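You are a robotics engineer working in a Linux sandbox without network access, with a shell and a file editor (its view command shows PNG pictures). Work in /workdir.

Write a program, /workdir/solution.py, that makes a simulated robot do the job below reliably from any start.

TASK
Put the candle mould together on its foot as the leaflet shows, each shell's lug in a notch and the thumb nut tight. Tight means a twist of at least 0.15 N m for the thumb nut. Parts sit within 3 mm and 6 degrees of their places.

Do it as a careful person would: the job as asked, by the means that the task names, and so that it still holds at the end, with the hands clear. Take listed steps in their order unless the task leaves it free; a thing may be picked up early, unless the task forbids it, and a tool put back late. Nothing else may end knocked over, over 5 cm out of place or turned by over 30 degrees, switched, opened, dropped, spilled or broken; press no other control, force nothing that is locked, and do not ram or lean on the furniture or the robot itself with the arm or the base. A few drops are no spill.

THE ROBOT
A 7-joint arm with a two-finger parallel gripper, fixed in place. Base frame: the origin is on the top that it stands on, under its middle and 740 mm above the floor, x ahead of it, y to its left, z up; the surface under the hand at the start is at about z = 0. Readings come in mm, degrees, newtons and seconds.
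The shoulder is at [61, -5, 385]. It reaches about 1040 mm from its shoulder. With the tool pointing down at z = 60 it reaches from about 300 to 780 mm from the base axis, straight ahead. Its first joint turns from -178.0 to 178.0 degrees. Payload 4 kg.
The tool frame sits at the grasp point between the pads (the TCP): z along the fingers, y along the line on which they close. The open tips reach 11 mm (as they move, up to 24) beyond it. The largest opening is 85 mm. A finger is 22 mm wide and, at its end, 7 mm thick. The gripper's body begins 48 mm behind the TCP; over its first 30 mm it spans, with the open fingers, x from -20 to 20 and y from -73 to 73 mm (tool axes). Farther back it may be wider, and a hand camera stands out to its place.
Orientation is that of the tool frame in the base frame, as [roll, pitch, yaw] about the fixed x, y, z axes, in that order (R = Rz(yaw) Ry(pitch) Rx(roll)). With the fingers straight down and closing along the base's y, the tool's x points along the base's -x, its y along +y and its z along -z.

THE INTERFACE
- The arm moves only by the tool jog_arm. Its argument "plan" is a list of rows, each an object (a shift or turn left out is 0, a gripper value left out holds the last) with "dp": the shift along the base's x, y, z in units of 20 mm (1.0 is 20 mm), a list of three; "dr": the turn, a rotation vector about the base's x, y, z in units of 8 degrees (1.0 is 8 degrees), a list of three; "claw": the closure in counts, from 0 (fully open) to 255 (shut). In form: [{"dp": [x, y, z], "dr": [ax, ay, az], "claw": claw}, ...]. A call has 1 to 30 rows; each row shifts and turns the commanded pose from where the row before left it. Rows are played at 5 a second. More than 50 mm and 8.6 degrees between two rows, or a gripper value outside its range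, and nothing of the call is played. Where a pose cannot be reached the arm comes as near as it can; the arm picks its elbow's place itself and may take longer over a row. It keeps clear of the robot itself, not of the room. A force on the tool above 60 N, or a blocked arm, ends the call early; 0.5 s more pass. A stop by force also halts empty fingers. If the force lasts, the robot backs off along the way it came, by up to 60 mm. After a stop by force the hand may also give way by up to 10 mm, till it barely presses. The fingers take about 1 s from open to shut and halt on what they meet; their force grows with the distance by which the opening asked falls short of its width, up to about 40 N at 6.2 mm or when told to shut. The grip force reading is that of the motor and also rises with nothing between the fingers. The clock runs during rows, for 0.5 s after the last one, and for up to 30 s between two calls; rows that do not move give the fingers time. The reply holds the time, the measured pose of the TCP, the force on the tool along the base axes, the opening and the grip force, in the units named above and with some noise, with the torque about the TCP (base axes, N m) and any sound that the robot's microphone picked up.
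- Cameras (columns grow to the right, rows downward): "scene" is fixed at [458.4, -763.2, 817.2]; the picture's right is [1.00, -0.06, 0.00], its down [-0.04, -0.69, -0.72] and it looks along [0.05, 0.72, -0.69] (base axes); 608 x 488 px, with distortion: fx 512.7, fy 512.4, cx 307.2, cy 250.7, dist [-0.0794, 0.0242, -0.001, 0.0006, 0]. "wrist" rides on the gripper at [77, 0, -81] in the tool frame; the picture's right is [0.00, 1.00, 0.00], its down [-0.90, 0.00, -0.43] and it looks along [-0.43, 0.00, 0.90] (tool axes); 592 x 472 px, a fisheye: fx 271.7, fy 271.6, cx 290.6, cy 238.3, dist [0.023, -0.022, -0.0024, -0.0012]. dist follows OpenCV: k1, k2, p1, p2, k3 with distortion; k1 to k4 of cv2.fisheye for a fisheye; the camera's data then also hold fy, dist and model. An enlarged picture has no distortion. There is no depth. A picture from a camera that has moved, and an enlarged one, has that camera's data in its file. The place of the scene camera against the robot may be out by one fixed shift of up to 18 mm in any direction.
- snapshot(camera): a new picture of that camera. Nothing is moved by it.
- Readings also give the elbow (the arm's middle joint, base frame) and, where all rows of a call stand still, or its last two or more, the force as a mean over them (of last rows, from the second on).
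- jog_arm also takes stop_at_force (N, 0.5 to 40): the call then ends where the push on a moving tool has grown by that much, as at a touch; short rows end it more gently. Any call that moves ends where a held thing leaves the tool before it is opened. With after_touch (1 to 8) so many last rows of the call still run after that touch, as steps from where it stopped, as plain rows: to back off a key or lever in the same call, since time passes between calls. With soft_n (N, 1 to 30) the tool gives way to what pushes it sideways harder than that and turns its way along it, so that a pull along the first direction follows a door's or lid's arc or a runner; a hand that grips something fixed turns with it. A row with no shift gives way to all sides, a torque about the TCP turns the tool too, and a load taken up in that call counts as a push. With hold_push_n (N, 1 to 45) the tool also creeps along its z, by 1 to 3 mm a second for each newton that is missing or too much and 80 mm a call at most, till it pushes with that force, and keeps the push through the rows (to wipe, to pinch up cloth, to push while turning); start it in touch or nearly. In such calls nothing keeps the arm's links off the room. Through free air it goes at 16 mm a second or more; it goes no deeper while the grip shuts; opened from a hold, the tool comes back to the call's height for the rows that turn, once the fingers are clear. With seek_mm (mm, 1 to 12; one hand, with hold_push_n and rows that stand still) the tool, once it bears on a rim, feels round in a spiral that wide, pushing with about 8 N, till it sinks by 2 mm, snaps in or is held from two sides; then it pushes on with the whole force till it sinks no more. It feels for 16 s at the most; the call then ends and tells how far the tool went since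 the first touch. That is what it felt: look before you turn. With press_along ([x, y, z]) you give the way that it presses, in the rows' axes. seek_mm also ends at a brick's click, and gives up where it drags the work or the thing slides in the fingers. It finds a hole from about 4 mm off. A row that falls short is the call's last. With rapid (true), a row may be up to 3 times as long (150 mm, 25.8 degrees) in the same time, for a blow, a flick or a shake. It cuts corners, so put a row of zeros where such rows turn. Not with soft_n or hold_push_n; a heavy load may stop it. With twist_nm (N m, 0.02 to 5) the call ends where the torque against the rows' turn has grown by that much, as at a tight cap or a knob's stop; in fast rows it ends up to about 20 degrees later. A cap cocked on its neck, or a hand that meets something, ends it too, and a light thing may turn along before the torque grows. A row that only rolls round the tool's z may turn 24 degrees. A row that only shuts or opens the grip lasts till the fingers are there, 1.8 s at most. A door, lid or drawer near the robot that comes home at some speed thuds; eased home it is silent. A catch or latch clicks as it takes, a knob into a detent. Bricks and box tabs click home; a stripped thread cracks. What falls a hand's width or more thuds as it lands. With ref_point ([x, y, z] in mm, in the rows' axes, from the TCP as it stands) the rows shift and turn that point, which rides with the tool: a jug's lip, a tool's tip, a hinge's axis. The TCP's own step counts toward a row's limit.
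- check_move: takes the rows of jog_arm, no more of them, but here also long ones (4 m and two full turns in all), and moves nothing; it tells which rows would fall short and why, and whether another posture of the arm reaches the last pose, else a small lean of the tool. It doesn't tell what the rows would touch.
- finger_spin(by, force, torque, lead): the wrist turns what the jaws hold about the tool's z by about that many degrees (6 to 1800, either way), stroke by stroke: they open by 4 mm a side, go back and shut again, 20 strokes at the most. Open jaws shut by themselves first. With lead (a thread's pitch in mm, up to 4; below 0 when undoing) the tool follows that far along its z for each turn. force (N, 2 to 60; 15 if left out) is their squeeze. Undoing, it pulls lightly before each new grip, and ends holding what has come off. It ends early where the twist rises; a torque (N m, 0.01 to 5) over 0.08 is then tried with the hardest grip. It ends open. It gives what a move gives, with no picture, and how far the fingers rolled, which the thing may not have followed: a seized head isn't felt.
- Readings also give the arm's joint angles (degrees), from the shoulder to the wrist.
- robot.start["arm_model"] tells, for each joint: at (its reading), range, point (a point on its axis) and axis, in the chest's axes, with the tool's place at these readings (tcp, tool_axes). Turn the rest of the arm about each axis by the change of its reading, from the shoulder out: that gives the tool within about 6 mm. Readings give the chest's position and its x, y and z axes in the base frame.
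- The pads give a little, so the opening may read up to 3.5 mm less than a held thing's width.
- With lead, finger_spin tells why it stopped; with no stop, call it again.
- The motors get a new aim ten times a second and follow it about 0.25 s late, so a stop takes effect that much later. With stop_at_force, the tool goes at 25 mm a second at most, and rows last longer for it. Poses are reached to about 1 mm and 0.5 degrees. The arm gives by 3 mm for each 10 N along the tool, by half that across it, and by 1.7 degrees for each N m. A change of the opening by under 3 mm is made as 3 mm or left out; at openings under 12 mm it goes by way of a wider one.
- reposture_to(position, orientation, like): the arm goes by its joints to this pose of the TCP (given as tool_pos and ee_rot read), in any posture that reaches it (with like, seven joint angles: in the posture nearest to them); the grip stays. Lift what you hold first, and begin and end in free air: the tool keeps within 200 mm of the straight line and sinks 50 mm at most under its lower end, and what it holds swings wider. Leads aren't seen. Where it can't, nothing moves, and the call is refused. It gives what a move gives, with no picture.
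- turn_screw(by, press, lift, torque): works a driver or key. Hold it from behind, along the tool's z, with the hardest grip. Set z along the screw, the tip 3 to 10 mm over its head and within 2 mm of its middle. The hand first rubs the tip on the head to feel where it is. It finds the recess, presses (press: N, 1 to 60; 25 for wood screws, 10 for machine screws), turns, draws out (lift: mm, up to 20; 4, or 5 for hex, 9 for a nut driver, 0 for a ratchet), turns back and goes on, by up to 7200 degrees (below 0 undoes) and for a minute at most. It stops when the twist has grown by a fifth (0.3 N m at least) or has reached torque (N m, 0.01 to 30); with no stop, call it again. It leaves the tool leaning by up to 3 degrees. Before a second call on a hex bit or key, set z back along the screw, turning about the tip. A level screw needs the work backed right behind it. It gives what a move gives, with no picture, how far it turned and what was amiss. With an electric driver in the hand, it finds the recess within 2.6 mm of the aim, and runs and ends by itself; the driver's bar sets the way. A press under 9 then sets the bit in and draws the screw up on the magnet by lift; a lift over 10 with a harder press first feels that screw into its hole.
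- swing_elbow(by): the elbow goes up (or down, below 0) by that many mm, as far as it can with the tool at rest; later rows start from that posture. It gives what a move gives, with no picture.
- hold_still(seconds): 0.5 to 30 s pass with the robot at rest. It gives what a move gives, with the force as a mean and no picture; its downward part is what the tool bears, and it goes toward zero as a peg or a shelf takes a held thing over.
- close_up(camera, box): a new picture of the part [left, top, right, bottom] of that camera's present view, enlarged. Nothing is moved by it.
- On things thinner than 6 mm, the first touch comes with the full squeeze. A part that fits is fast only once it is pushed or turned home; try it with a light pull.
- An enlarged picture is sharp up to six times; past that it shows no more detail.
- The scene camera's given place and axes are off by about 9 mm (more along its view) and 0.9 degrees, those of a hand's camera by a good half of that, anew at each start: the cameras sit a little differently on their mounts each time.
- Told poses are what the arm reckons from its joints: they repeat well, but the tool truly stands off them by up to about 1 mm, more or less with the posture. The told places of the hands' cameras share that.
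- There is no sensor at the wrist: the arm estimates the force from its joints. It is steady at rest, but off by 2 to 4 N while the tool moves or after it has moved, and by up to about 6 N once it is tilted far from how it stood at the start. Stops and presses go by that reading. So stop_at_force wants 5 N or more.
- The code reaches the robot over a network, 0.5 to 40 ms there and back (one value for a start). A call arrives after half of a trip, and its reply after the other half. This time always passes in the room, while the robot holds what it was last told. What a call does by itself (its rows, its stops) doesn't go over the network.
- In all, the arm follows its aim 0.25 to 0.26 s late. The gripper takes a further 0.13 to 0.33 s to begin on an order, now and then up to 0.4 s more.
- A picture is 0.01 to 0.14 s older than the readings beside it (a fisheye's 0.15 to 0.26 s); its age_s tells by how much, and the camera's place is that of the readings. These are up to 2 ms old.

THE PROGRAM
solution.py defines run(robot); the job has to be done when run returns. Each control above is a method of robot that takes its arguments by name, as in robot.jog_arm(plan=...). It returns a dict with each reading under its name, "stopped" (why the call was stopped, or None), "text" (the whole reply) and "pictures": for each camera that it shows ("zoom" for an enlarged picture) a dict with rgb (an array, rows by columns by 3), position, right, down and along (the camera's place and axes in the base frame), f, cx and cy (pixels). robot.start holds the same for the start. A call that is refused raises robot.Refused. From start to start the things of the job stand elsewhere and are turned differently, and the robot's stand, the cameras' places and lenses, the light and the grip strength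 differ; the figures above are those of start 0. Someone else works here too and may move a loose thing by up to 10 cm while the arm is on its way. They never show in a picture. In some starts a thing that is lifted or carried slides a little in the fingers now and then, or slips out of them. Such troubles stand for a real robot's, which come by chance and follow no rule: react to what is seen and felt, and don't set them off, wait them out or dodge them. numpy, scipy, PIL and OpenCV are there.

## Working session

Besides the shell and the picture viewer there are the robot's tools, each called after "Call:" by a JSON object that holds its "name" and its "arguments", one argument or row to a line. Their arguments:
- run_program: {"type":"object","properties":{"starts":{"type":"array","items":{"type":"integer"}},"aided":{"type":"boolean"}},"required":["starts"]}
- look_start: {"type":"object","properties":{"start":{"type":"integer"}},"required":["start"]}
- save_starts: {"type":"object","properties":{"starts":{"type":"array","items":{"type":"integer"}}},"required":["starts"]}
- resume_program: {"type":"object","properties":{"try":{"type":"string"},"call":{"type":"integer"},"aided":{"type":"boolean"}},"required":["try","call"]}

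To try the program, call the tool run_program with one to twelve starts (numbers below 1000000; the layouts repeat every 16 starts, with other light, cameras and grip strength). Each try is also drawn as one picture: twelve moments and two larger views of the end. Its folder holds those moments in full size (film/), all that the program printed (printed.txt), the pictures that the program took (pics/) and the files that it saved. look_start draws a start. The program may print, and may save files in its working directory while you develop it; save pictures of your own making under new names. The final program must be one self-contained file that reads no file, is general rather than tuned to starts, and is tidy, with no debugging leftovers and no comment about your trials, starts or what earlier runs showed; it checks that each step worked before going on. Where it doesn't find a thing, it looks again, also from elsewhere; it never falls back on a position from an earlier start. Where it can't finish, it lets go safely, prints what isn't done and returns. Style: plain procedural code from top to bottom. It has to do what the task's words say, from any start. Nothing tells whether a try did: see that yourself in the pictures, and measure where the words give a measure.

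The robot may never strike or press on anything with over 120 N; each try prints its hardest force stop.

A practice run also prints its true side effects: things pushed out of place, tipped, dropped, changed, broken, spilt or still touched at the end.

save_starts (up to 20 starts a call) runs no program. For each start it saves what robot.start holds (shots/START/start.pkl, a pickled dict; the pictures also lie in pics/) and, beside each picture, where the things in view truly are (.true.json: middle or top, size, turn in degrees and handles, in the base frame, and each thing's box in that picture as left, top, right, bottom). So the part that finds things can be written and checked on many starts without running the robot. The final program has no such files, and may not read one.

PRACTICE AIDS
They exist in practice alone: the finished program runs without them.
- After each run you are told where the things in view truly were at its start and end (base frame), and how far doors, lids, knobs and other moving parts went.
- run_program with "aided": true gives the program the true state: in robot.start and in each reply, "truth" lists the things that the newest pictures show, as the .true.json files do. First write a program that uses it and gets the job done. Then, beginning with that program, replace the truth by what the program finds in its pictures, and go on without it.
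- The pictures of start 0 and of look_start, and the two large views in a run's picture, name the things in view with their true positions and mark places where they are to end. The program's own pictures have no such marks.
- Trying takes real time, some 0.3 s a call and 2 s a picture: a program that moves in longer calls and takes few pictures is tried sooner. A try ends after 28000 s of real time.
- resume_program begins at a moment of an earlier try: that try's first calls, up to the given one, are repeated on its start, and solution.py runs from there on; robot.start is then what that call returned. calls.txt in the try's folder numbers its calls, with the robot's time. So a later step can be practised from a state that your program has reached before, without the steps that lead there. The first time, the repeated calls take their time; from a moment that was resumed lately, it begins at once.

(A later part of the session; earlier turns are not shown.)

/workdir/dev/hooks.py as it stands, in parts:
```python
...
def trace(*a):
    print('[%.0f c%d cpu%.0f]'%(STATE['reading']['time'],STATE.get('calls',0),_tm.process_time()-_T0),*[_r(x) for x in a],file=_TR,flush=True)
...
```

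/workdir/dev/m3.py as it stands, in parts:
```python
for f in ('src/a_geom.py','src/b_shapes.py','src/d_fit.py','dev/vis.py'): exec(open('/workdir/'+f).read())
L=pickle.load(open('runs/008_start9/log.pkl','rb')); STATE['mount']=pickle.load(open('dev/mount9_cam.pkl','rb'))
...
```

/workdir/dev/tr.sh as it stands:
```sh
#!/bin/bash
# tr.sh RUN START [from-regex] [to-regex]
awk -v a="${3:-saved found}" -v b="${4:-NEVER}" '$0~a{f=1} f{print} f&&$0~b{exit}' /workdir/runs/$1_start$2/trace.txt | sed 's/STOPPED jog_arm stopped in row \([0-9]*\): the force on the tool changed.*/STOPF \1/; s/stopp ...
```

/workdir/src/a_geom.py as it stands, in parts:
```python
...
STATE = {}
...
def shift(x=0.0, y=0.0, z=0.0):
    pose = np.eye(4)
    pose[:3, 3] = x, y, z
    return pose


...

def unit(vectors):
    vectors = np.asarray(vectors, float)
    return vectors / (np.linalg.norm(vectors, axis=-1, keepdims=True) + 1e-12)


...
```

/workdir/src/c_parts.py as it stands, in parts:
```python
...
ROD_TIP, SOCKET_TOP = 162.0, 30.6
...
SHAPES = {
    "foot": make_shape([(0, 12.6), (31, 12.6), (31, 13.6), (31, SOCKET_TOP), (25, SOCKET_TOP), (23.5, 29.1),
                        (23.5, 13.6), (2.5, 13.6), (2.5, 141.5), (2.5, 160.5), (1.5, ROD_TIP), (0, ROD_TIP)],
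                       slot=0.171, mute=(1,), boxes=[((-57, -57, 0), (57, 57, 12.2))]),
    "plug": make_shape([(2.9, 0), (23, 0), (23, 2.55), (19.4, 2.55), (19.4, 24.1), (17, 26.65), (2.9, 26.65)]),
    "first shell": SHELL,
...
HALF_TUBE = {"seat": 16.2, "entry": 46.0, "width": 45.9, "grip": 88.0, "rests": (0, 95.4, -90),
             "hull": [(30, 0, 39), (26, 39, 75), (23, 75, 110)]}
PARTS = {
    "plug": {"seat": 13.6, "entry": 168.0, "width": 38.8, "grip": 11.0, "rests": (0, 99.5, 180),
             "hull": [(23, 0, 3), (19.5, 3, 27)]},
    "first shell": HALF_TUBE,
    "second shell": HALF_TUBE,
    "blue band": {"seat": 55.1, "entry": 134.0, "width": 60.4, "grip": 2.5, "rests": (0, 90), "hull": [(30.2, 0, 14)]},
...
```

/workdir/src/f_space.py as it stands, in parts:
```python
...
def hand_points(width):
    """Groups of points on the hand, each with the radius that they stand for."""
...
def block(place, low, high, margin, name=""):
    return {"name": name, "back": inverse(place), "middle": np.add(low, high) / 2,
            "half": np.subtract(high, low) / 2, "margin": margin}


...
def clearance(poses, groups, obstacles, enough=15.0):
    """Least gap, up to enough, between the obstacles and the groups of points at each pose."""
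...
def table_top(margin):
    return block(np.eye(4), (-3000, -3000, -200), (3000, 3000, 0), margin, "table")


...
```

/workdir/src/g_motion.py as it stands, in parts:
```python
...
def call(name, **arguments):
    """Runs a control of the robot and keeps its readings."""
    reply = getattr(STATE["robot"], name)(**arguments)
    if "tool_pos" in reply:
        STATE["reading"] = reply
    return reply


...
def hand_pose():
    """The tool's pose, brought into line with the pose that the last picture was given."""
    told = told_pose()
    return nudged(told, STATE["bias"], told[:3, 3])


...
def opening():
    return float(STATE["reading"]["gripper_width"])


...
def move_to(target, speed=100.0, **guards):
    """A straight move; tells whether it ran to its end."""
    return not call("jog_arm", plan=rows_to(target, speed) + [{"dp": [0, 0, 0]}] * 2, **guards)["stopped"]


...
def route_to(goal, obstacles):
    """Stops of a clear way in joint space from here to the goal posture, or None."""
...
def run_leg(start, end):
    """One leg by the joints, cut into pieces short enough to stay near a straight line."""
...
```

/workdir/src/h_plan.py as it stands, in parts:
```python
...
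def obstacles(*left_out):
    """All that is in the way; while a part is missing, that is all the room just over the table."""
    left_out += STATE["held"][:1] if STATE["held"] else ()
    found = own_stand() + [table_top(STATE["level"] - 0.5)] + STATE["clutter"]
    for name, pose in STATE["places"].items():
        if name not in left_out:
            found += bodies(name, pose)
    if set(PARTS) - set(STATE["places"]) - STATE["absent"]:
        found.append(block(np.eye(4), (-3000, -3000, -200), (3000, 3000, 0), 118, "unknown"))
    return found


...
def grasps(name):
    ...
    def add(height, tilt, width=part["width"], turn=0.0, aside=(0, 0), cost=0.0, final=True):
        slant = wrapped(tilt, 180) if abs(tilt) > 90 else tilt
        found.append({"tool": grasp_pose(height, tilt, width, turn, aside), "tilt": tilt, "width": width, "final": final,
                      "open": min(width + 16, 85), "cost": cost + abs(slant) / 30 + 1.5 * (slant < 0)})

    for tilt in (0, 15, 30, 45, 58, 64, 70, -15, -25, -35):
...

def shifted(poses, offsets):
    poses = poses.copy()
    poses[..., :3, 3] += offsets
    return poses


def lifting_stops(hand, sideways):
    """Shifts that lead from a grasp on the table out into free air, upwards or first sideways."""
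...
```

```bash
cd /workdir; ls runs | head -80; ls dev; cat dev/s1.py
```

```text
002_start9
003_start9
004_start11
005_start9
007_start9
008_start9
009_start3
010_start1
010_start13
011_start0
011_start1
011_start10
011_start11
011_start2
011_start3
011_start4
011_start5
011_start6
011_start7
011_start8
011_start9
012_start10
012_start11
012_start12
012_start13
012_start14
012_start15
012_start16
012_start17
012_start19
012_start20
012_start8
012_start9
013_start0
013_start10
013_start11
013_start12
013_start15
013_start2
013_start3
013_start4
013_start5
013_start6
013_start7
013_start8
014_start10
014_start12
014_start2
014_start3
014_start4
014_start6
a1.py
a2.py
a3.py
a4.py
a5.py
base.py
c1.py
c2.py
e1.py
e2.py
e3.py
e4.py
e5.py
e6.py
e7.py
e8.py
f1.py
f2.py
f3.py
f4.py
hooks.py
load.py
lv.py
m1.py
m2.py
m3.py
m4.py
m5.py
m6.py
m7.py
mount3_cam.pkl
mount9_cam.pkl
mount9_tool.pkl
p1.py
p2.py
p3.py
p4.py
p5.py
p6.py
r1.py
s1.py
tr.sh
vis.py
import re,sys,glob,ast
import numpy as np
run=sys.argv[1]
for d in sorted(glob.glob('/workdir/runs/%s_start*'%run),key=lambda x:int(x.split('start')[1])):
    out=[];first=True;n=0
    for l in open(d+'/trace.txt'):
        t=l.split()[0][1:]
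        if 'gripped' in l: first=True; g=l.split('gripped')[1].split()[:2]
        m=re.search(r'in hand (.*?) ([\d.]+) (\[.*?\]) (\[.*?\]) w ([\d.]+)',l)
        if m:
            n+=1
            a,b=np.array(ast.literal_eval(m[3])),np.array(ast.literal_eval(m[4]))
            if np.linalg.norm(a)>(2.5 if first else 1.5) or np.linalg.norm(b)>2: out.append('%s %s%s %s %s s%s'%(t,m[1],'*' if first else '',a.round(1).tolist(),b.round(1).tolist(),m[2]))
            first=False
        if 'LOST' in l: out.append(t+' LOST')
    print(d.split('/')[-1],n,'|'.join(out).replace(', ',' '))
```

View /workdir/start0/pics/000_scene.png

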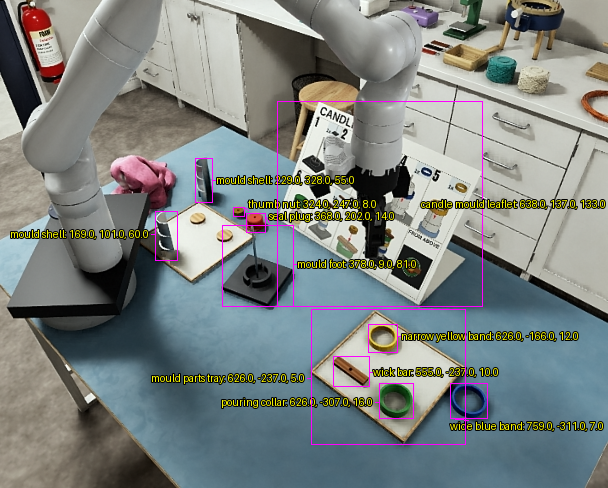

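```bash
cd /workdir && python3 dev/s1.py 013; python3 dev/s1.py 014; grep -h -B3 -A2 "LOST" runs/014_start{2,6,12}/trace.txt | cut -c1-220 | head -80
```

```text
013_start0 49 
013_start2 25 440 plug [1.7 0.0 -3.4] [-0.0 -0.0 -0.1] s0.87|620 plug [-2.9 -0.0 1.0] [0.0 -1.7 0.3] s0.88|768 plug [-2.9 -0.0 1.0] [-0.0 -2.6 -0.0] s0.88|914 LOST
013_start3 58 1367 thumb nut* [-0.1 -0.2 0.5] [0.1 -3.8 0.3] s0.7
013_start4 132 
013_start5 86 
013_start6 40 263 plug [-1.4 -0.0 -1.0] [0.0 1.6 0.0] s0.86|272 plug [-1.5 0.0 0.2] [-0.0 3.1 -0.2] s0.83|534 plug [-2.0 0.0 -0.2] [-0.0 4.3 -0.2] s0.81|700 plug [-2.4 -0.0 -0.7] [-0.0 4.9 -0.2] s0.84|1119 LOST|1180 LOST
013_start7 122 
013_start8 8 249 plug* [-4.3 0.8 3.5] [0.2 -0.7 -0.4] s0.85|257 plug [0.4 -0.0 -0.8] [0.0 -2.0 0.0] s0.78|291 plug [-3.7 -0.0 2.0] [-0.0 -1.3 0.1] s0.86|382 LOST
013_start10 23 643 wick bar [1.1 0.2 -1.8] [0.2 0.9 -0.0] s0.84
013_start11 36 1022 wick bar* [-1.7 -0.7 2.4] [-0.0 -1.2 0.3] s0.84|1032 wick bar [1.5 -0.8 -2.0] [0.0 1.3 0.0] s0.88
013_start12 22 283 plug [-1.2 0.1 -0.2] [0.0 2.8 -0.1] s0.83|472 plug [-3.9 0.0 1.6] [-0.0 -0.9 -0.0] s0.84|568 plug [-1.8 0.0 0.5] [0.0 -3.2 0.1] s0.9|631 plug [-1.2 -0.0 -0.1] [0.1 2.9 -0.2] s0.85|662 LOST
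013_start15 30 
014_start2 26 439 LOST|648 plug [-0.2 0.0 -0.0] [-0.2 -2.3 0.1] s0.86
014_start3 34 
014_start4 34 
014_start6 26 192 second shell* [0.9 -0.6 0.8] [0.2 2.3 4.4] s0.78|312 second shell [1.8 -0.1 0.1] [0.2 -3.0 -0.0] s0.76|316 LOST
014_start10 18 
014_start12 22 390 first shell [0.9 0.3 0.6] [0.1 1.6 -1.3] s0.84|526 LOST|590 plug* [-1.1 0.1 2.0] [-0.9 0.4 1.8] s0.81
[433 c241 cpu86]   feel [0.48, 0.08, -0.15] [0.2, -0.7, 0.7] None
[435 c242 cpu86] gripped 46.0 35.6 [0.1, -0.8, 0.8]
[436 c243 cpu86] STOPPED jog_arm stopped in row 4: the held thing left the tool; the commanded pose is now the measured one
[439 c245 cpu86] LOST 0.0 29.0 [445.14, 64.27, 57.57]
[439 c245 cpu86] no way
[451 c251 cpu87] second shell spots [[[424.0, 68.0], 1.75], [[404.0, -332.0], 0.8199999928474426], [[400.0, -436.0], 0.7699999809265137], [[192.0, -292.0], 0.7400000095367432]]
--
[310 c218 cpu43] in hand second shell 0.75 [0.04, -0.02, -0.04] [0.01, 0.02, 0.09] w 45.1 41.1
[312 c220 cpu43] in hand second shell 0.76 [1.84, -0.13, 0.07] [0.21, -3.03, -0.04] w 43.7 34.5
[314 c221 cpu43] STOPPED jog_arm stopped in row 8: the held thing left the tool; the commanded pose is now the measured one
[316 c222 cpu43] LOST 0.0 31.3 [602.09, 16.8, 7.37]
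[316 c222 cpu43]   feel [1.82, 0.48, 7.29] [-0.4, -1.8, 2.7] None
[320 c225 cpu43] no way
--
[521 c322 cpu88]   feel [-0.73, 0.4, 0.19] [2.4, 0.8, 1.4] None
[523 c323 cpu88] gripped 45.2 34.2 [2.0, 1.5, 1.2]
[525 c325 cpu88] STOPPED jog_arm stopped in row 4: the held thing left the tool; the commanded pose is now the measured one
[526 c326 cpu88] LOST 0.0 25.8 [554.65, -32.5, 56.09]
[526 c326 cpu88] no way
[538 c332 cpu89] first shell spots [[[512.0, -96.0], 1.9600000381469727], [[72.0, 144.0], 1.0299999713897705], [[80.0, -116.0], 0.8500000238418579], [[136.0, 4.0], 0.8299999833106995]]
```

```bash
cd /workdir && cat dev/load.py dev/p2.py; sed -n 1,30p dev/e6.py; ls runs/013_start3; grep -n "saved" runs/013_start3/trace.txt; head -5 runs/013_start3/calls.txt; grep -h "calibration view" runs/01[234]_start*/trace.txt | awk '{print $9}' | sort -n | awk '{a[int($1*10)]++} END{for(k in a) print k/10, a[k]}' | sort -n
```

```text
OFFLINE=True
import glob as _g, json, time
for _f in sorted(_g.glob('/workdir/src/[a-z]_*.py'))+['/workdir/dev/hooks.py','/workdir/dev/vis.py']: exec(compile(open(_f).read(),_f,'exec'))
NOM=MOUNT
def trace(*a): print(*[_r(x) for x in a],flush=True)
def logview(e):
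    v=toview(e); v['blockers']=finger_blockers(v['hand'],e['pic'].get('width',e.get('w',85)))
    if e.get('held'): v['blockers']=v['blockers']+[(SHAPES[e['held'][0]],v['hand']@e['held'][1])]
    return v
class FakeRobot: pass
def fake(s):
    r=FakeRobot(); r.start=pickle.load(open(f'/workdir/shots/{s}/start.pkl','rb')); begin(r); return r
def all_truth(s):
    out={}
    for k in range(s%16,64,16):
        for cam in('scene','wrist'):
            f=f'/workdir/shots/{k}/pics/000_{cam}.true.json'
            if os.path.exists(f):
                for t in json.load(open(f))['things']: out.setdefault((t['name'],round(t['centre'][0]/20),round(t['centre'][1]/20)),t)
    return list(out.values())
def load_survey(run,s,calibrated=True):
    r=fake(s if os.path.exists(f'/workdir/shots/{s}') else s%16); d=f'/workdir/runs/{run}_start{s}'
    if calibrated and os.path.exists(d+'/state_cal.pkl'): STATE['mount']=pickle.load(open(d+'/state_cal.pkl','rb'))['mount']
    L=load_log(d); return L,[logview(e) for e in L if e['tag']=='survey']
def truth_places(s):
    keep=STATE['places'],STATE['clutter']; STATE['places'],STATE['clutter']={},[]
    truth_world(all_truth(s)); out=STATE['places']; STATE['places'],STATE['clutter']=keep; return out
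exec(open('/workdir/dev/load.py').read())
import glob
for s in map(int,sys.argv[1:]):
    fake(s%16); d=sorted(glob.glob('/workdir/runs/*_start%d/state_found.pkl'%s))
    if d: STATE.update(pickle.load(open(d[-1],'rb')))
    else: truth_world(all_truth(s)); STATE['top']=np.ones(GROUND.shape[:2],bool)
    print('start',s, [n for n in PARTS if n not in STATE['places']]); t0=time.time()
    for n in PARTS:
        if n=='first shell': order_shells()
        for k in range(5):
            t=time.time(); m=n; p=next_plan(n)
            if not p: m,p=plan_for_room(n)
            if p: print('  %-12s rest %s cost %.1f tilt %.0f w %.0f pick %.1f drop %.1f'%(m,p['rest'],p['cost'],p['grasp']['tilt'],p['grasp']['width'],p['pick']['cost'],p['drop']['cost']),'%.1fs'%(time.time()-t)) if p['cost']>7.5 or p['rest'] is not None else 0
            else: print('  %-12s NONE %.1fs'%(n,time.time()-t),STATE['places'][n][:3,3])
            STATE['places'][m]=p['drop']['part'] if p else seat_poses(n)[0]
            if not p or p['rest'] is None: break
        STATE['fitted'].append(n)
    print('  total %.0fs'%(time.time()-t0))

def run(robot):
    begin(robot); STATE['tag']='survey'
    views=survey(0); map_table(views)
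    for p in find_large('leaflet',views,0.5)[:1]: STATE['places']['leaflet']=p
    STATE['places']['foot']=find_large('foot',views,0.35)[0]
    STATE['tag']='cal'; calibrate(); save_state('cal')
    map_table(views); STATE['places'].pop('leaflet')
    for p in find_large('leaflet',views,0.5)[:1]: STATE['places']['leaflet']=p
    map_cloth(views)
    for k,p in enumerate(find_large('tray',views,0.55)): STATE['tag']='tray'; measure_tray('tray %d'%k,p)
    for n in ('plug','blue band','yellow band','collar','wick bar','first shell','second shell','thumb nut'): trace('FOUND',n,find_part(n,views))
    save_state('found'); trace('mem',_rs.getrusage(0).ru_maxrss/1000)
calls.txt
film
film.png
pics
printed.txt
solution.py
state_blue_band.pkl
state_collar.pkl
state_first_shell.pkl
state_found.pkl
state_plug.pkl
state_second_shell.pkl
state_thumb_nut.pkl
state_wick_bar.pkl
state_yellow_band.pkl
trace.txt
views.pkl
39:[186 c100 cpu55] saved found
226:[982 c610 cpu97] saved plug
241:[1046 c647 cpu106] saved first_shell
256:[1100 c682 cpu108] saved second_shell
272:[1180 c725 cpu113] saved blue_band
288:[1233 c763 cpu117] saved yellow_band
302:[1287 c800 cpu121] saved collar
315:[1334 c833 cpu126] saved wick_bar
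341:[1448 c904 cpu136] saved thumb_nut
1 1.5 s jog_arm
2 4.5 s reposture_to
3 5.5 s hold_still
4 5.5 s snapshot
5 8.0 s reposture_to
0 22
0.1 10
0.4 17
0.5 100
0.6 68
0.7 17
0.8 1
```

```bash
cd /workdir && for d in runs/01[234]_start*; do echo "$d $(grep -h 'calibration view' $d/trace.txt | awk '{printf "%s ", $9}')"; done; grep -h "gripped" runs/013_start{0,3,10,11,15}/trace.txt | awk '{printf "%s/%s ", $5,$6} END{print ""}'
```

```text
runs/012_start10 0.67 0.61 0.61 0.57 0.58 0.56 
runs/012_start11 0.66 0.57 0.59 0.61 0.55 0.57 
runs/012_start12 0.7 0.67 0.64 0.64 0.67 0.65 0.63 
runs/012_start13 0.71 0.58 0.54 0.55 0.43 0.48 0.54 
runs/012_start14 0.72 0.56 0.52 0.46 0.47 0.54 
runs/012_start15 0.68 0.55 0.55 0.57 0.57 0.52 0.58 
runs/012_start16 0.64 0.59 0.54 0.56 0.51 0.47 0.59 
runs/012_start17 0.65 0.56 0.53 0.51 0.48 0.55 
runs/012_start19 0.71 0.58 0.56 0.53 0.51 0.51 0.55 
runs/012_start20 0.6 0.54 0.51 0.51 0.45 0.41 0.48 
runs/012_start8 0.69 0.53 0.53 0.5 0.51 0.52 0.59 
runs/012_start9 0.75 0.68 0.66 0.57 0.68 0.69 0.73 
runs/013_start0 0.73 0.6 0.58 0.58 0.55 0.54 0.65 
runs/013_start10 0.66 0.6 0.61 0.57 0.59 0.56 
runs/013_start11 0.66 0.57 0.58 0.62 0.55 0.58 
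runs/013_start12 0.71 0.65 0.64 0.64 0.67 0.63 0.62 
runs/013_start15 0.69 0.56 0.56 0.57 0.57 0.54 0.59 
runs/013_start2 0.61 0.58 0.07 0.07 0.06 0.07 0.05 0.06 0.07 0.06 0.05 0.07 0.66 0.58 0.54 0.55 0.5 0.6 
runs/013_start3 0.73 0.56 0.57 0.57 0.53 0.52 0.58 
runs/013_start4 0.68 0.53 0.49 0.52 0.44 0.41 0.48 
runs/013_start5 0.7 0.64 0.59 0.62 0.59 0.61 
runs/013_start6 0.71 0.63 0.62 0.61 0.61 0.67 
runs/013_start7 0.79 0.64 0.63 0.6 0.61 0.7 
runs/013_start8 0.7 0.54 0.52 0.5 0.51 0.53 0.59 
runs/014_start10 0.66 0.62 0.6 0.56 0.59 0.56 
runs/014_start12 0.7 0.65 0.09 0.1 0.12 0.12 0.09 0.18 0.07 0.05 0.1 0.12 0.13 0.13 0.8 0.63 0.58 0.63 0.6 0.63 
runs/014_start2 0.62 0.57 0.09 0.1 0.11 0.08 0.03 0.07 0.09 0.05 0.08 0.07 0.66 0.55 0.6 0.5 0.54 0.6 0.58 
runs/014_start3 0.74 0.56 0.57 0.57 0.53 0.52 0.57 
runs/014_start4 0.67 0.52 0.48 0.52 0.45 0.41 0.47 
runs/014_start6 0.72 0.64 0.61 0.61 0.61 0.67 
32.1/39.9 32.1/39.7 32.8/32.6 46.1/38.0 45.2/39.0 60.3/39.1 55.6/39.1 58.0/39.0 18.1/39.3 26.7/40.4 32.0/44.4 32.0/44.7 32.0/44.7 46.1/43.8 45.2/43.8 60.5/43.4 56.0/44.4 58.9/44.4 72.0/44.8 26.5/44.7 25.9/44.8 34.8/26.9 46.0/28.6 44.9/28.2 60.0/28.2 55.9/28.6 57.6/28.3 18.0/28.6 25.9/28.5 34.4/26.5 33.7/28.4 46.1/28.9 46.1/28.5 46.1/28.6 44.8/29.0 59.9/27.9 55.6/28.6 58.0/28.2 72.0/29.7 26.8/29.5 45.8/39.2 33.2/40.7 45.8/39.7 45.1/39.8 60.5/39.4 56.0/40.1 58.8/39.8 17.8/41.0 26.9/41.4 
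```

```bash
cd /workdir && grep -H "CHECK" runs/013_start*/trace.txt | sed 's/runs.013_//; s/.trace.txt:[^]]*]//; s/, / /g' | awk '{print}' | sort -k3,4 | cut -c1-130
```

```text
start0 CHECK blue band [0.9 0.9 0.9 0.31] [0.65 0.63 -0.73] lean 0.49 yaw -0.0
start10 CHECK blue band [0.84 0.83 0.83 0.25] [1.24 -0.14 0.41] lean 0.46 yaw 0.0
start11 CHECK blue band [0.87 0.87 0.87 0.27] [0.23 -0.34 0.09] lean 0.06 yaw 0.0
start15 CHECK blue band [0.88 0.88 0.88 0.31] [0.62 0.22 0.54] lean 0.12 yaw 0.0
start3 CHECK blue band [0.94 0.94 0.94 0.27] [0.72 -0.33 -0.49] lean 0.17 yaw 0.0
start4 CHECK blue band [0.77 0.77 0.77 0.28] [-1.15 -1.13 0.58] lean 0.69 yaw 0.0
start5 CHECK blue band [0.82 0.83 0.83 0.28] [0.76 -0.58 -0.52] lean 0.3 yaw 0.0
start0 CHECK collar [0.78 0.78 0.78 0.13] [-0.0 -0.33 -1.08] lean 0.23 yaw 0.0
start15 CHECK collar [0.79 0.79 0.79 0.26] [0.9 0.28 -0.21] lean 0.07 yaw -0.0
start4 CHECK collar [0.79 0.79 0.79 0.29] [-0.14 0.32 0.21] lean 0.11 yaw 0.0
start5 CHECK collar [0.79 0.79 0.79 0.14] [0.33 0.65 -0.59] lean 0.04 yaw 0.0
start10 CHECK collar [0.81 0.82 0.82 0.16] [0.27 0.09 -0.33] lean 0.04 yaw 0.0
start11 CHECK collar [0.86 0.86 0.86 0.3] [-0.08 -0.69 0.15] lean 0.1 yaw 0.0
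start3 CHECK collar [0.86 0.86 0.86 0.17] [0.31 -0.01 -0.52] lean 0.14 yaw 0.0
start0 CHECK first shell [0.64 0.64 0.64 0.38] [-0.04 0.21 0.85] lean 0.31 yaw -0.27
start10 CHECK first shell [0.65 0.65 0.65 0.36] [0.24 -0.18 0.04] lean 0.06 yaw 0.53
start11 CHECK first shell [0.72 0.72 0.72 0.36] [0.45 0.11 0.86] lean 0.03 yaw -0.3
start15 CHECK first shell [0.65 0.65 0.65 0.16] [0.29 -0.08 0.09] lean 0.2 yaw 0.14
start2 CHECK first shell [0.68 0.67 0.37 0.2] [-0.07 -0.66 -1.57] lean 0.43 yaw -0.43
start3 CHECK first shell [0.73 0.73 0.73 0.2] [0.24 -0.26 0.69] lean 0.09 yaw -0.15
start4 CHECK first shell [0.63 0.63 0.63 0.35] [-1.28 0.11 0.04] lean 0.19 yaw -0.13
start5 CHECK first shell [0.68 0.68 0.35 0.28] [0.0 -0.12 -0.54] lean 0.36 yaw -0.14
start6 CHECK first shell [0.64 0.64 0.64 0.2] [0.16 -0.05 -0.4] lean 0.16 yaw -0.5
start15 CHECK plug [0.71 0.71 0.7 0.31] [-0.41 0.15 0.85] lean 0.21 yaw 0.0
start0 CHECK plug [0.74 0.74 0.74 0.31] [-1.03 0.34 -0.05] lean 0.25 yaw 0.01
start3 CHECK plug [0.74 0.74 0.74 0.23] [-0.65 -0.33 0.08] lean 0.13 yaw -0.0
start4 CHECK plug [0.79 0.8 0.8 0.78] [-0.23 -0.77 2.69] lean 0.17 yaw -0.0
start6 CHECK plug [0.79 0.79 0.79 0.3] [0.22 0.09 0.09] lean 0.35 yaw 0.0
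start10 CHECK plug [0.83 0.82 0.82 0.79] [-0.02 0.05 -0.53] lean 0.35 yaw -0.0
start5 CHECK plug [0.83 0.83 0.83 0.24] [-1.04 -0.31 -0.4] lean 0.29 yaw 0.0
start2 CHECK plug [0.85 0.84 0.84 0.28] [-0.44 0.55 -0.45] lean 0.34 yaw -0.0
start11 CHECK plug [0.87 0.87 0.86 0.33] [0.27 0.3 0.29] lean 0.04 yaw 0.0
start0 CHECK second shell [0.63 0.63 0.63 0.34] [0.25 -0.71 1.23] lean 0.19 yaw 0.94
start10 CHECK second shell [0.66 0.66 0.39 0.19] [0.03 0.17 -1.48] lean 0.33 yaw -0.16
start11 CHECK second shell [0.68 0.68 0.68 0.16] [-0.87 -0.99 0.43] lean 0.4 yaw 0.22
start15 CHECK second shell [0.59 0.59 0.33 0.17] [1.24 1.0 -0.49] lean 0.04 yaw 0.22
start3 CHECK second shell [0.69 0.69 0.69 0.17] [0.45 0.66 0.21] lean 0.17 yaw -1.02
start4 CHECK second shell [0.71 0.71 0.39 0.16] [2.66 -0.9 -0.47] lean 0.71 yaw 1.07
start5 CHECK second shell [0.7 0.69 0.69 0.25] [-0.37 0.27 1.38] lean 0.79 yaw 0.64
start0 CHECK thumb nut [0.76 0.76 0.24 0.22] [-0.27 0.55 -0.99] lean 0.2 yaw 0.0
start10 CHECK thumb nut [0.81 0.81 0.26 0.26] [-0.35 -0.17 -1.85] lean 0.29 yaw -0.0
start11 CHECK thumb nut [0.73 0.74 0.18 0.16] [-0.67 0.62 -1.58] lean 0.27 yaw 0.0
start15 CHECK thumb nut [0.79 0.79 0.22 0.22] [-0.43 0.02 -1.84] lean 0.36 yaw -0.0
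start3 CHECK thumb nut [0.75 0.21 0.2 0.2] [-0.52 -0.11 -2.05] lean 0.1 yaw -0.0
start4 CHECK thumb nut [0.81 0.8 0.24 0.22] [-0.5 -0.05 -1.68] lean 0.41 yaw 0.0
start5 CHECK thumb nut [0.83 0.82 0.26 0.25] [-0.56 -0.12 -0.87] lean 0.1 yaw 0.0
start0 CHECK wick bar [0.86 0.87 0.51 0.41] [-0.53 0.72 -0.83] lean 0.28 yaw -0.03
start10 CHECK wick bar [0.82 0.82 0.64 0.64] [-1.32 -0.69 0.74] lean 2.13 yaw 0.4
start11 CHECK wick bar [0.89 0.89 0.26 0.33] [-0.15 -0.05 -0.2] lean 1.65 yaw 0.27
start15 CHECK wick bar [0.79 0.8 0.66 0.65] [-0.22 -0.01 -0.24] lean 0.72 yaw -0.06
start3 CHECK wick bar [0.87 0.87 0.28 0.4] [0.65 0.41 -0.11] lean 1.58 yaw -0.27
start4 CHECK wick bar [0.86 0.86 0.69 0.47] [0.13 -0.23 -0.62] lean 0.29 yaw -0.17
start5 CHECK wick bar [0.86 0.91 0.56 0.52] [-0.65 0.03 0.65] lean 0.08 yaw 0.14
start0 CHECK yellow band [0.87 0.87 0.87 0.26] [0.21 0.72 -0.0] lean 0.12 yaw -0.0
start10 CHECK yellow band [0.85 0.85 0.85 0.28] [-0.14 0.11 0.36] lean 0.3 yaw -0.0
start11 CHECK yellow band [0.96 0.96 0.96 0.29] [-0.37 0.24 -0.37] lean 0.07 yaw -0.0
start15 CHECK yellow band [0.86 0.86 0.86 0.23] [0.35 -0.1 0.04] lean 0.25 yaw -0.0
start3 CHECK yellow band [0.95 0.95 0.95 0.28] [-0.42 0.37 0.6] lean 0.19 yaw -0.0
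start4 CHECK yellow band [0.83 0.82 0.82 0.26] [0.17 -1.54 -1.01] lean 0.15 yaw 0.0
start5 CHECK yellow band [0.94 0.94 0.94 0.31] [0.75 0.06 -0.13] lean 0.17 yaw 0.0
```

```bash
cd /workdir && W=200 dev/tr.sh 013 3 "saved first_shell" "saved blue_band"; grep -i -E "finger_spin|twist" runs/010_start1/trace.txt | cut -c1-900 | tail -4; grep -c . runs/010_start1/calls.txt; grep finger_spin runs/010_start1/calls.txt
```

```text
[1046 c647] saved first_shell
[1046 c647] plan second shell None 7.64 0 45.9 [49.89 32.78 -35.0 125.05 35.73 32.12 33.67] [8.91 21.51 -35.0 108.63 14.96 54.38 105.76]
[1052 c652] part second shell [0.87] 0.88 [-0.0 -0.27 0.67] [131.22 332.45 0.67] -34.67
[1054 c654] part second shell [0.74] 0.87 [-0.08 -0.2 -0.05] [131.14 332.26 0.62] -34.67
[1058 c656]   feel [0.14 -0.11 -0.09] [-0.3 1.1 1.0]
[1059 c657] gripped 45.2 43.8 [-0.5 1.1 1.2]
[1062 c660] in hand second shell 0.81 [0.09 0.02 0.09] [0.02 -0.01 0.16] w 45.2 43.9
[1069 c665] foot [0.62] [0.79 0.01 0.62] 156.58 tip [317.95 193.24 163.07]
[1071 c667] in hand second shell 0.8 [0.02 -0.01 0.0] [0.01 -0.02 0.01] w 45.2 44.3
[1077 c668]   feel [0.83 0.21 1.28] [-1.2 1.9 -0.3]
[1077 c669] in hand second shell 0.61 [-0.03 0.01 0.1] [-0.03 0.05 0.01] w 45.2 43.8
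[1079 c670]   feel [-0.07 -0.29 -0.37] [-0.6 1.7 -0.3]
[1085 c675]   feel [-0.87 0.35 -0.27] [-0.2 1.2 -1.3]
[1087 c676]   feel [0.43 -0.4 0.03] [-0.6 1.1 0.9]
[1100 c682] CHECK second shell [0.69 0.69 0.69 0.17] [0.45 0.66 0.21] lean 0.17 yaw -1.02
[1100 c682] saved second_shell
[1100 c682] plan blue band None 7.02 45 60.4 [-78.28 48.23 0.0 123.83 129.26 -49.76 -8.65] [-5.12 44.24 0.0 96.61 147.01 -75.42 -29.22]
[1123 c691] part blue band [0.9] 0.9 [-0.33 0.75 -0.28] [322.71 -158.42 5.29] -134.88
[1126 c693] part blue band [0.87] 0.93 [-0.08 -0.13 0.21] [322.64 -158.55 5.5] -134.89
[1129 c695]   feel [-0.2 0.11 -0.1] [-0.9 -1.4 1.4]
[1131 c696] gripped 60.5 43.4 [-0.6 -1.5 0.7]
[1135 c699] in hand blue band 0.9 [-0.38 -0.19 0.18] [-0.0 -0.7 -0.02] w 60.5 42.8
[1142 c704] foot [0.65] [-0.24 0.08 0.2] 156.45 tip [317.33 193.07 163.28]
[1145 c706] in hand blue band 0.91 [0.03 -0.03 -0.01] [-0.04 0.08 -0.31] w 60.5 43.1
[1148 c707]   feel [-0.3 0.27 0.04] [0.3 0.9 -1.0]
[1148 c708] in hand blue band 0.88 [0.03 0.02 -0.08] [-0.03 -0.07 -0.26] w 60.5 43.6
[1149 c709]   feel [0.17 -0.83 0.23] [0.5 0.9 -1.4]
[1155 c714]   feel [-0.36 -0.43 -0.37] [1.1 0.9 -0.9]
[1158 c715]   feel [-0.34 -0.13 -0.57] [-0.1 0.6 0.0]
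[1161 c716]   feel [-0.07 -0.23 0.03] [0.4 1.1 0.0]
[1180 c725] CHECK blue band [0.94 0.94 0.94 0.27] [0.72 -0.33 -0.49] lean 0.17 yaw 0.0
[1180 c725] saved blue_band
344
331 513.8 s finger_spin
333 574.1 s finger_spin
335 634.2 s finger_spin
337 694.3 s finger_spin
339 754.7 s finger_spin
341 809.4 s finger_spingrep: runs/010_start1/trace.txt: No such file or directory
```

```bash
cd /workdir && ls runs/010_start1; tail -30 runs/010_start1/printed.txt | cut -c1-700; grep -n -A25 "def run" runs/010_start1/solution.py | tail -40
```

```text
calls.txt
film
film.png
log.pkl
pics
printed.txt
solution.py
state_blue_band.pkl
state_cal.pkl
state_collar.pkl
state_first_shell.pkl
state_nut.pkl
state_plug.pkl
state_second_shell.pkl
state_wick_bar.pkl
state_yellow_band.pkl
[755 c339 cpu31] time: 754.7
tool_pos: [349.4, -71.5, 177.3]
ee_rot: [-179.9, 0.0, 111.5]
wrist_force: [3.4, 0.5, -0.6]
mean force: [3.31, 0.54, -0.58]
wrist_torque: [-0.1, 0.31, 0.24]
gripper_width: 40.7
grasp_force: 0.0
joint angles: [35.2, 40.6, 72.2, 133.4, -56.2, 48.2, -171.8]
elbow: [293.0, 153.0, 700.0]
chest position: [-0.1, 0.1, 384.8]
chest axes: [[1.0, 0.0, 0.0], [0.0, 1.0, 0.0], [0.0, 0.0, 1.0]]
fingers rolled: 720.0
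strokes: 5
[809 c341 cpu31] STOPPED finger_spin the twist at the wrist rose to the torque asked for
[809 c341 cpu31] time: 809.4
tool_pos: [349.6, -70.7, 176.1]
ee_rot: [-179.6, 0.4, -129.3]
wrist_force: [4.6, 0.6, 1.6]
mean force: [4.52, 0.57, 1.64]
wrist_torque: [-0.28, 0.63, -0.09]
gripper_width: 40.3
grasp_force: 0.1
joint angles: [16.1, 26.6, 39.8, 133.5, -35.8, 29.8, -76.8]
elbow: [246.0, 46.9, 758.8]
chest position: [-0.1, 0.1, 384.8]
chest axes: [[1.0, 0.0, 0.0], [0.0, 1.0, 0.0], [0.0, 0.0, 1.0]]
fingers rolled: 471.0
strokes: 5
stopped: the twist at the wrist rose to the torque asked for
712:def run_leg(start, end):
713-    """One leg by the joints, cut into pieces short enough to stay near a straight line."""
714-    poses = forward(np.linspace(start, end, 15))[0]
715-    places = poses[:, :3, 3]
716-    bulge = np.linalg.norm(places - np.linspace(places[0], places[-1], 15), axis=1).max()
717-    sag = min(places[0, 2], places[-1, 2]) - places[:, 2].min()
718-    span = np.abs(end - start).max()
719-    if span < 0.5:
720-        return True
721-    if bulge < 110 and sag < 30:
722-        try:
723-            angles = Rotation.from_matrix(poses[-1, :3, :3]).as_euler("xyz", degrees=True)
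724-            reply = call("reposture_to", position=places[-1].tolist(), orientation=angles.tolist(), like=end.tolist())
725-            return not reply["stopped"]
726-        except STATE["robot"].Refused as refusal:
727-            trace("refused", refusal)
728-            if span < 25:
729-                return False
730-    return run_leg(start, (start + end) / 2) and run_leg((start + end) / 2, end)
731-
732-
733-def travel(goal, obstacles):
734-    """Takes the arm through free air to a posture; tells whether it got there."""
735-    route = route_to(goal, obstacles)
736-    if route is None:
737-        trace("no route")
--
1235:def run(robot):
1236-    begin(robot); truth_world(robot.start['truth']); trace(list(STATE['places']))
1237-    try:
1238-        STATE['tag']='cal'; calibrate(); save_state('cal')
1239-        for name in PARTS: fit_part(name)
1240-    finally: save_log()
```

```bash
cd /workdir && grep -E "tool_pos|rolled|strokes|joint angles|wrist_torque|wrist_force|STOPPED|stopped" runs/010_start1/printed.txt | tail -42 | cut -c1-150 | paste - - - - - - | cut -c1-330; grep -n -B3 -A12 "finger_spin" runs/010_start1/solution.py
```

```text
[102 c55 cpu11] STOPPED jog_arm stopped in row 3: the force on the tool changed by as much as was asked; the commanded pose now lies on the row's line	[491 c329 cpu30] STOPPED jog_arm stopped in row 13: the force on the tool changed by as much as was asked; the commanded pose now lies on the row's li	tool_pos: [349.3, -71.1, 183
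fingers rolled: 360.0	strokes: 3	tool_pos: [349.5, -71.3, 182.4]	wrist_force: [3.1, -0.1, 1.2]	wrist_torque: [0.01, 0.33, 0.11]	joint angles: [35.2, 39.0, 72.1, 133.4, -54.6, 47.8, -171.5]
fingers rolled: 730.0	strokes: 5	tool_pos: [349.4, -71.2, 180.5]	wrist_force: [2.6, -0.5, -1.0]	wrist_torque: [0.0, -0.06, -0.01]	joint angles: [35.6, 40.1, 72.5, 133.1, -54.8, 48.4, -172.0]
fingers rolled: 720.0	strokes: 5	tool_pos: [349.0, -71.3, 178.9]	wrist_force: [1.8, -0.8, 0.7]	wrist_torque: [-0.14, 0.08, 0.11]	joint angles: [34.8, 39.6, 72.0, 133.9, -56.3, 47.7, -170.3]
fingers rolled: 720.0	strokes: 5	tool_pos: [349.4, -71.5, 177.3]	wrist_force: [3.4, 0.5, -0.6]	wrist_torque: [-0.1, 0.31, 0.24]	joint angles: [35.2, 40.6, 72.2, 133.4, -56.2, 48.2, -171.8]
fingers rolled: 720.0	strokes: 5	[809 c341 cpu31] STOPPED finger_spin the twist at the wrist rose to the torque asked for	tool_pos: [349.6, -70.7, 176.1]	wrist_force: [4.6, 0.6, 1.6]	wrist_torque: [-0.28, 0.63, -0.09]
joint angles: [16.1, 26.6, 39.8, 133.5, -35.8, 29.8, -76.8]	fingers rolled: 471.0	strokes: 5	stopped: the twist at the wrist rose to the torque asked for		
1214-    elif name=='thumb nut':
1215-        settle_at(hand_for(seat@shift(z=e-3)),20); save_state('nut'); lower(seat,7,4,5); zoom_on(corners(name,hand_pose()@STATE['held'][1]),14)
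1216-        for k in range(8):
1217:            r=call('finger_spin',by=1800 if k else 360,force=15,torque=0.25,lead=0.8); trace(r['text'])
1218-            zoom_on(carry(STATE['places']['foot'],[0,0,150]),45)
1219-            if 'twist' in r['text'] and k>1 and r['stopped']: break
1220-        STATE['held']=None; move_to(shift(z=60)@hand_pose()); zoom_on_foot(); return
1221-    else:
1222-        settle_at(hand_for(seat@shift(z=e-3)),20)
1223-        zs=[z for z in (e-15,e-35,e-70,rel+12) if z>=rel+12]
1224-        for z in zs+[rel+3,rel]:
1225-            if not lower(seat,z,10 if z>e-20 or z<rel+10 else 25): break
1226-    zoom_on(corners(name,hand_pose()@STATE['held'][1]),14)
1227-    set_opening(plan['grasp']['open']); STATE['held']=None; STATE['places'][name]=seat; STATE['fitted'].append(name)
1228-    H=hand_pose(); move_to(shift(z=20)@H,40); check(name)
1229-    if name=='plug':
```

```bash
cd /workdir && grep -H -E "saved (first_shell|thumb_nut|found)" runs/013_start*/trace.txt | sed 's/.trace.txt//' ; grep -l resume dev/*.py; cp -r src bak/src_310800
```

```text
runs/013_start0:[206 c106 cpu60] saved found
runs/013_start0:[894 c550 cpu99] saved first_shell
runs/013_start0:[1231 c767 cpu121] saved thumb_nut
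runs/013_start10:[203 c104 cpu67] saved found
runs/013_start10:[371 c206 cpu79] saved first_shell
runs/013_start10:[700 c422 cpu104] saved thumb_nut
runs/013_start11:[209 c102 cpu76] saved found
runs/013_start11:[612 c350 cpu103] saved first_shell
runs/013_start11:[1092 c638 cpu167] saved thumb_nut
runs/013_start12:[216 c111 cpu65] saved found
runs/013_start15:[192 c101 cpu56] saved found
runs/013_start15:[582 c334 cpu86] saved first_shell
runs/013_start15:[920 c551 cpu109] saved thumb_nut
runs/013_start2:[377 c179 cpu135] saved found
runs/013_start2:[888 c504 cpu173] saved first_shell
runs/013_start3:[186 c100 cpu55] saved found
runs/013_start3:[1046 c647 cpu106] saved first_shell
runs/013_start3:[1448 c904 cpu136] saved thumb_nut
runs/013_start4:[207 c109 cpu71] saved found
runs/013_start4:[2232 c1457 cpu191] saved first_shell
runs/013_start4:[2579 c1682 cpu209] saved thumb_nut
runs/013_start5:[196 c105 cpu57] saved found
runs/013_start5:[1744 c1094 cpu149] saved first_shell
runs/013_start5:[2131 c1322 cpu175] saved thumb_nut
runs/013_start6:[198 c104 cpu67] saved found
runs/013_start6:[1101 c661 cpu131] saved first_shell
runs/013_start7:[196 c107 cpu57] saved found
runs/013_start8:[222 c111 cpu64] saved found
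```

```bash
cd /workdir && for d in runs/013_start2 runs/014_start2 runs/014_start12 runs/013_start12 runs/013_start7; do echo $d; grep -E "\] (foot|calibrated)" $d/trace.txt | head -7 | cut -c1-200; grep -E "\] foot" $d/trace.txt | tail -2 | cut -c1-200; done
```

```text
runs/013_start2
[25 c19 cpu10] foot [[[332.0, 32.0], 42.0, 0.89], [[464.0, -236.0], 45.0, 0.15], [[56.0, -68.0], 0.0, 0.12]]
[89 c58 cpu27] foot [[[328.0, 28.0], 42.0, 0.49], [[468.0, -240.0], 45.0, 0.16], [[696.0, -4.0], 48.0, 0.14]]
[156 c96 cpu56] foot [[[248.0, -28.0], 45.0, 0.5], [[468.0, -240.0], 45.0, 0.16], [[696.0, -4.0], 48.0, 0.14]]
[210 c115 cpu61] calibrated [0.43, 0.48] [74.75, 2.47, -76.37] [0.99, 0.52, 0.01] [247.94, -28.56, 1.16] 135.7
[416 c202 cpu139] foot [0.68] [-0.47, -0.25, 1.7] 135.91 tip [248.16, -29.63, 164.85]
[505 c257 cpu147] foot [0.68] [-0.5, -0.96, -0.08] 136.07 tip [247.67, -30.66, 164.77]
[538 c279 cpu148] foot [0.55] [-0.43, -1.33, 0.86] 136.23 tip [247.18, -31.93, 165.64]
[765 c440 cpu161] foot [0.65] [-0.07, -0.08, -0.28] 136.4 tip [245.29, -33.21, 164.96]
[855 c487 cpu172] foot [0.7] [-0.85, -0.14, 0.58] 136.3 tip [244.75, -32.95, 165.55]
runs/014_start2
[25 c19 cpu9] foot [[[332.0, 32.0], 42.0, 0.89], [[464.0, -236.0], 45.0, 0.15], [[696.0, -4.0], 45.0, 0.12]]
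[88 c58 cpu22] foot [[[328.0, 28.0], 45.0, 0.49], [[468.0, -240.0], 45.0, 0.16], [[696.0, -4.0], 48.0, 0.14]]
[150 c96 cpu38] foot [[[352.0, 116.0], 45.0, 0.57], [[468.0, -240.0], 45.0, 0.16], [[696.0, -4.0], 48.0, 0.14]]
[200 c119 cpu42] calibrated [0.48, 0.54] [74.91, 1.69, -76.12] [0.81, 0.38, -0.02] [351.36, 114.85, 1.94] 133.08
[646 c372 cpu94] foot [0.68] [0.47, -0.02, -0.16] 133.12 tip [351.72, 115.21, 163.78]
[150 c96 cpu38] foot [[[352.0, 116.0], 45.0, 0.57], [[468.0, -240.0], 45.0, 0.16], [[696.0, -4.0], 48.0, 0.14]]
[646 c372 cpu94] foot [0.68] [0.47, -0.02, -0.16] 133.12 tip [351.72, 115.21, 163.78]
runs/014_start12
[25 c20 cpu9] foot [[[388.0, -48.0], 48.0, 0.81], [[396.0, -324.0], 42.0, 0.15], [[640.0, -80.0], 51.0, 0.13]]
[102 c66 cpu23] foot [[[388.0, -48.0], 48.0, 0.44], [[400.0, -320.0], 42.0, 0.15], [[636.0, -84.0], 45.0, 0.15]]
[180 c111 cpu38] foot [[[348.0, 28.0], 45.0, 0.53], [[404.0, -312.0], 45.0, 0.16], [[640.0, -80.0], 45.0, 0.15]]
[221 c131 cpu42] calibrated [0.56, 0.47] [72.69, -0.04, -77.88] [-0.13, -0.12, 0.24] [353.17, 24.25, 0.73] 44.96
[596 c357 cpu113] foot [0.69] [-0.14, -0.14, 0.73] 45.04 tip [353.04, 23.83, 163.45]
[180 c111 cpu38] foot [[[348.0, 28.0], 45.0, 0.53], [[404.0, -312.0], 45.0, 0.16], [[640.0, -80.0], 45.0, 0.15]]
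[596 c357 cpu113] foot [0.69] [-0.14, -0.14, 0.73] 45.04 tip [353.04, 23.83, 163.45]
runs/013_start12
[26 c20 cpu10] foot [[[388.0, -48.0], 48.0, 0.8], [[396.0, -324.0], 42.0, 0.15], [[640.0, -80.0], 51.0, 0.13]]
[72 c44 cpu15] calibrated [0.56, 0.49] [72.58, 0.2, -77.25] [-0.06, -0.1, 0.18] [387.31, -41.88, 0.34] 48.17
[248 c130 cpu68] foot [0.68] [-0.42, -0.7, 0.21] 48.22 tip [386.97, -42.36, 162.55]
[280 c152 cpu69] foot [0.67] [-1.13, 0.96, 0.72] 47.32 tip [385.89, -41.39, 163.27]
[373 c209 cpu76] foot [0.68] [-0.08, -0.33, -0.47] 47.3 tip [385.78, -41.67, 162.8]
[405 c230 cpu77] foot [0.64] [-0.12, -0.19, -0.44] 47.35 tip [385.57, -41.94, 162.36]
[437 c252 cpu78] foot [0.68] [-0.5, -0.48, 0.68] 46.99 tip [385.2, -42.32, 163.04]
[535 c317 cpu81] foot [0.66] [-0.21, 0.18, -0.04] 46.92 tip [384.8, -41.99, 163.12]
[629 c373 cpu89] foot [0.56] [-0.02, -0.26, -1.2] 46.77 tip [384.47, -42.62, 161.93]
runs/013_start7
[23 c19 cpu11] foot [[[280.0, 192.0], 36.0, 0.82], [[436.0, 296.0], 3.0, 0.15], [[48.0, 148.0], 0.0, 0.15]]
[64 c39 cpu17] calibrated [0.57, 0.51] [75.22, -0.2, -80.91] [0.22, -0.42, 0.64] [280.52, 187.62, 0.62] 35.3
[225 c127 cpu61] foot [0.67] [-0.23, -0.49, 0.12] 35.23 tip [280.47, 187.06, 162.74]
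[259 c149 cpu61] foot [0.64] [-0.43, 0.53, 0.81] 34.95 tip [280.11, 187.55, 163.56]
[293 c172 cpu63] foot [0.66] [-0.01, 0.02, -0.31] 35.02 tip [280.05, 187.55, 163.25]
[327 c195 cpu63] foot [0.65] [-0.01, 0.45, 0.08] 35.11 tip [280.05, 187.99, 163.33]
[361 c218 cpu64] foot [0.67] [-0.15, -0.31, -0.42] 35.23 tip [279.85, 187.76, 162.91]
[2618 c1666 cpu173] foot [0.01, 0.01] [10.03, -3.5, -0.16] 33.61 tip [290.1, 166.7, 162.25]
[2624 c1672 cpu174] foot [0.01, 0.01] [10.81, -4.73, -0.07] 33.56 tip [290.84, 165.49, 162.34]
```

```bash
cd /workdir && python3 - <<'EOF'
import re
def sub(path, old, new, count=1):
    s=open(path).read()
    assert old in s, (path, old)
    open(path,'w').write(s.replace(old,new,count))

# parts: the top of a shell is taken a little slim so that pads on its twin pass it
sub('src/c_parts.py','"hull": [(30, 0, 39), (26, 39, 75), (23, 75, 110)]}','"hull": [(30, 0, 39), (26, 39, 75), (22.5, 75, 110)]}')

# motion
sub('src/g_motion.py','''def travel(goal, obstacles):
    """Takes the arm through free air to a posture; tells whether it got there."""
    route = route_to(goal, obstacles)
    if route is None:
        trace("no route")
        return False
    if not all(run_leg(start, end) for start, end in zip(route, route[1:])):
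        return False
    call("hold_still", seconds=0.5)
    return True
''','''def get_clear():
    """Takes the hand up over all the parts, backing out first where something is above it."""
    here = hand_pose()
    rise, back = ROD_TIP + 45 - here[2, 3], -here[:3, 2] * [1, 1, 0]
    if rise > 0:
        around = [body for body in obstacles() if body["name"] not in ("table", "unknown")]
        ways = [np.array([[0, 0, 0], out * back + [0, 0, min(rise, 20)], out * back + [0, 0, rise]]) for out in (0, 60, 120)]
        paths = [np.vstack([np.linspace(*way[:2], 8), np.linspace(*way[1:], 16)]) for way in ways]
        touches = [(clearance(shifted(np.tile(here, (24, 1, 1)), path), hand_points(opening()), around) < -1).sum()
                   for path in paths]
        for stop in ways[np.argmin(touches)][1:]:
            move_to(shift(*stop) @ here, 70)


def travel(goal, obstacles):
    """Takes the arm through free air to a posture; tells whether it got there."""
    route = route_to(goal, obstacles)
    if route is None:
        trace("no route")
        return False
    if not all(run_leg(start, end) for start, end in zip(route, route[1:])):
        get_clear()
        return False
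    call("hold_still", seconds=0.5)
    return True
''')
sub('src/h_plan.py','''def shifted(poses, offsets):
    poses = poses.copy()
    poses[..., :3, 3] += offsets
    return poses


''','')
sub('src/a_geom.py','''def unit(vectors):''','''def shifted(poses, offsets):
    poses = poses.copy()
    poses[..., :3, 3] += offsets
    return poses


def unit(vectors):''')

# planning
sub('src/h_plan.py','''    """All that is in the way; while a part is missing, that is all the room just over the table."""''',
 '''    """All that is in the way; while a part or the foot is missing, that is all the room just over the table."""''')
sub('src/h_plan.py','''    if set(PARTS) - set(STATE["places"]) - STATE["absent"]:
        found.append(block(np.eye(4), (-3000, -3000, -200), (3000, 3000, 0), 118, "unknown"))
''','''    if set(SHAPES) - set(STATE["places"]) - STATE["absent"]:
        found.append(dict(table_top(118 if "foot" in STATE["places"] else ROD_TIP + 5), name="unknown"))
''')
sub('src/h_plan.py','''                      "open": min(width + 16, 85), "cost": cost + abs(slant) / 30 + 1.5 * (slant < 0)})
''','''                      "open": min(width + 16, 85), "shut": width - (14 if name == "plug" else 8.5),
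                      "cost": cost + abs(slant) / 30 + 1.5 * (slant < 0)})
''')
EOF
grep -n "second shell" src/*.py
```

```text
src/c_parts.py:27:    "second shell": SHELL,
src/c_parts.py:49:    "second shell": HALF_TUBE,
src/h_plan.py:82:        add(height, tilt, final=name != "second shell" and (name != "thumb nut" or tilt == 0))
src/h_plan.py:109:    if name == "second shell":
src/h_plan.py:259:    pair = places["first shell"], places["second shell"]
src/h_plan.py:261:        places["first shell"], places["second shell"] = order
src/h_plan.py:265:        costs.append(sum(plan["cost"] if plan else 30 for plan in (first, best_plan("second shell"))))
src/h_plan.py:267:    places["first shell"], places["second shell"] = pair if costs[0] <= costs[1] else pair[::-1]
src/m_work.py:267:        if name == "first shell" and "second shell" in STATE["places"]:
```

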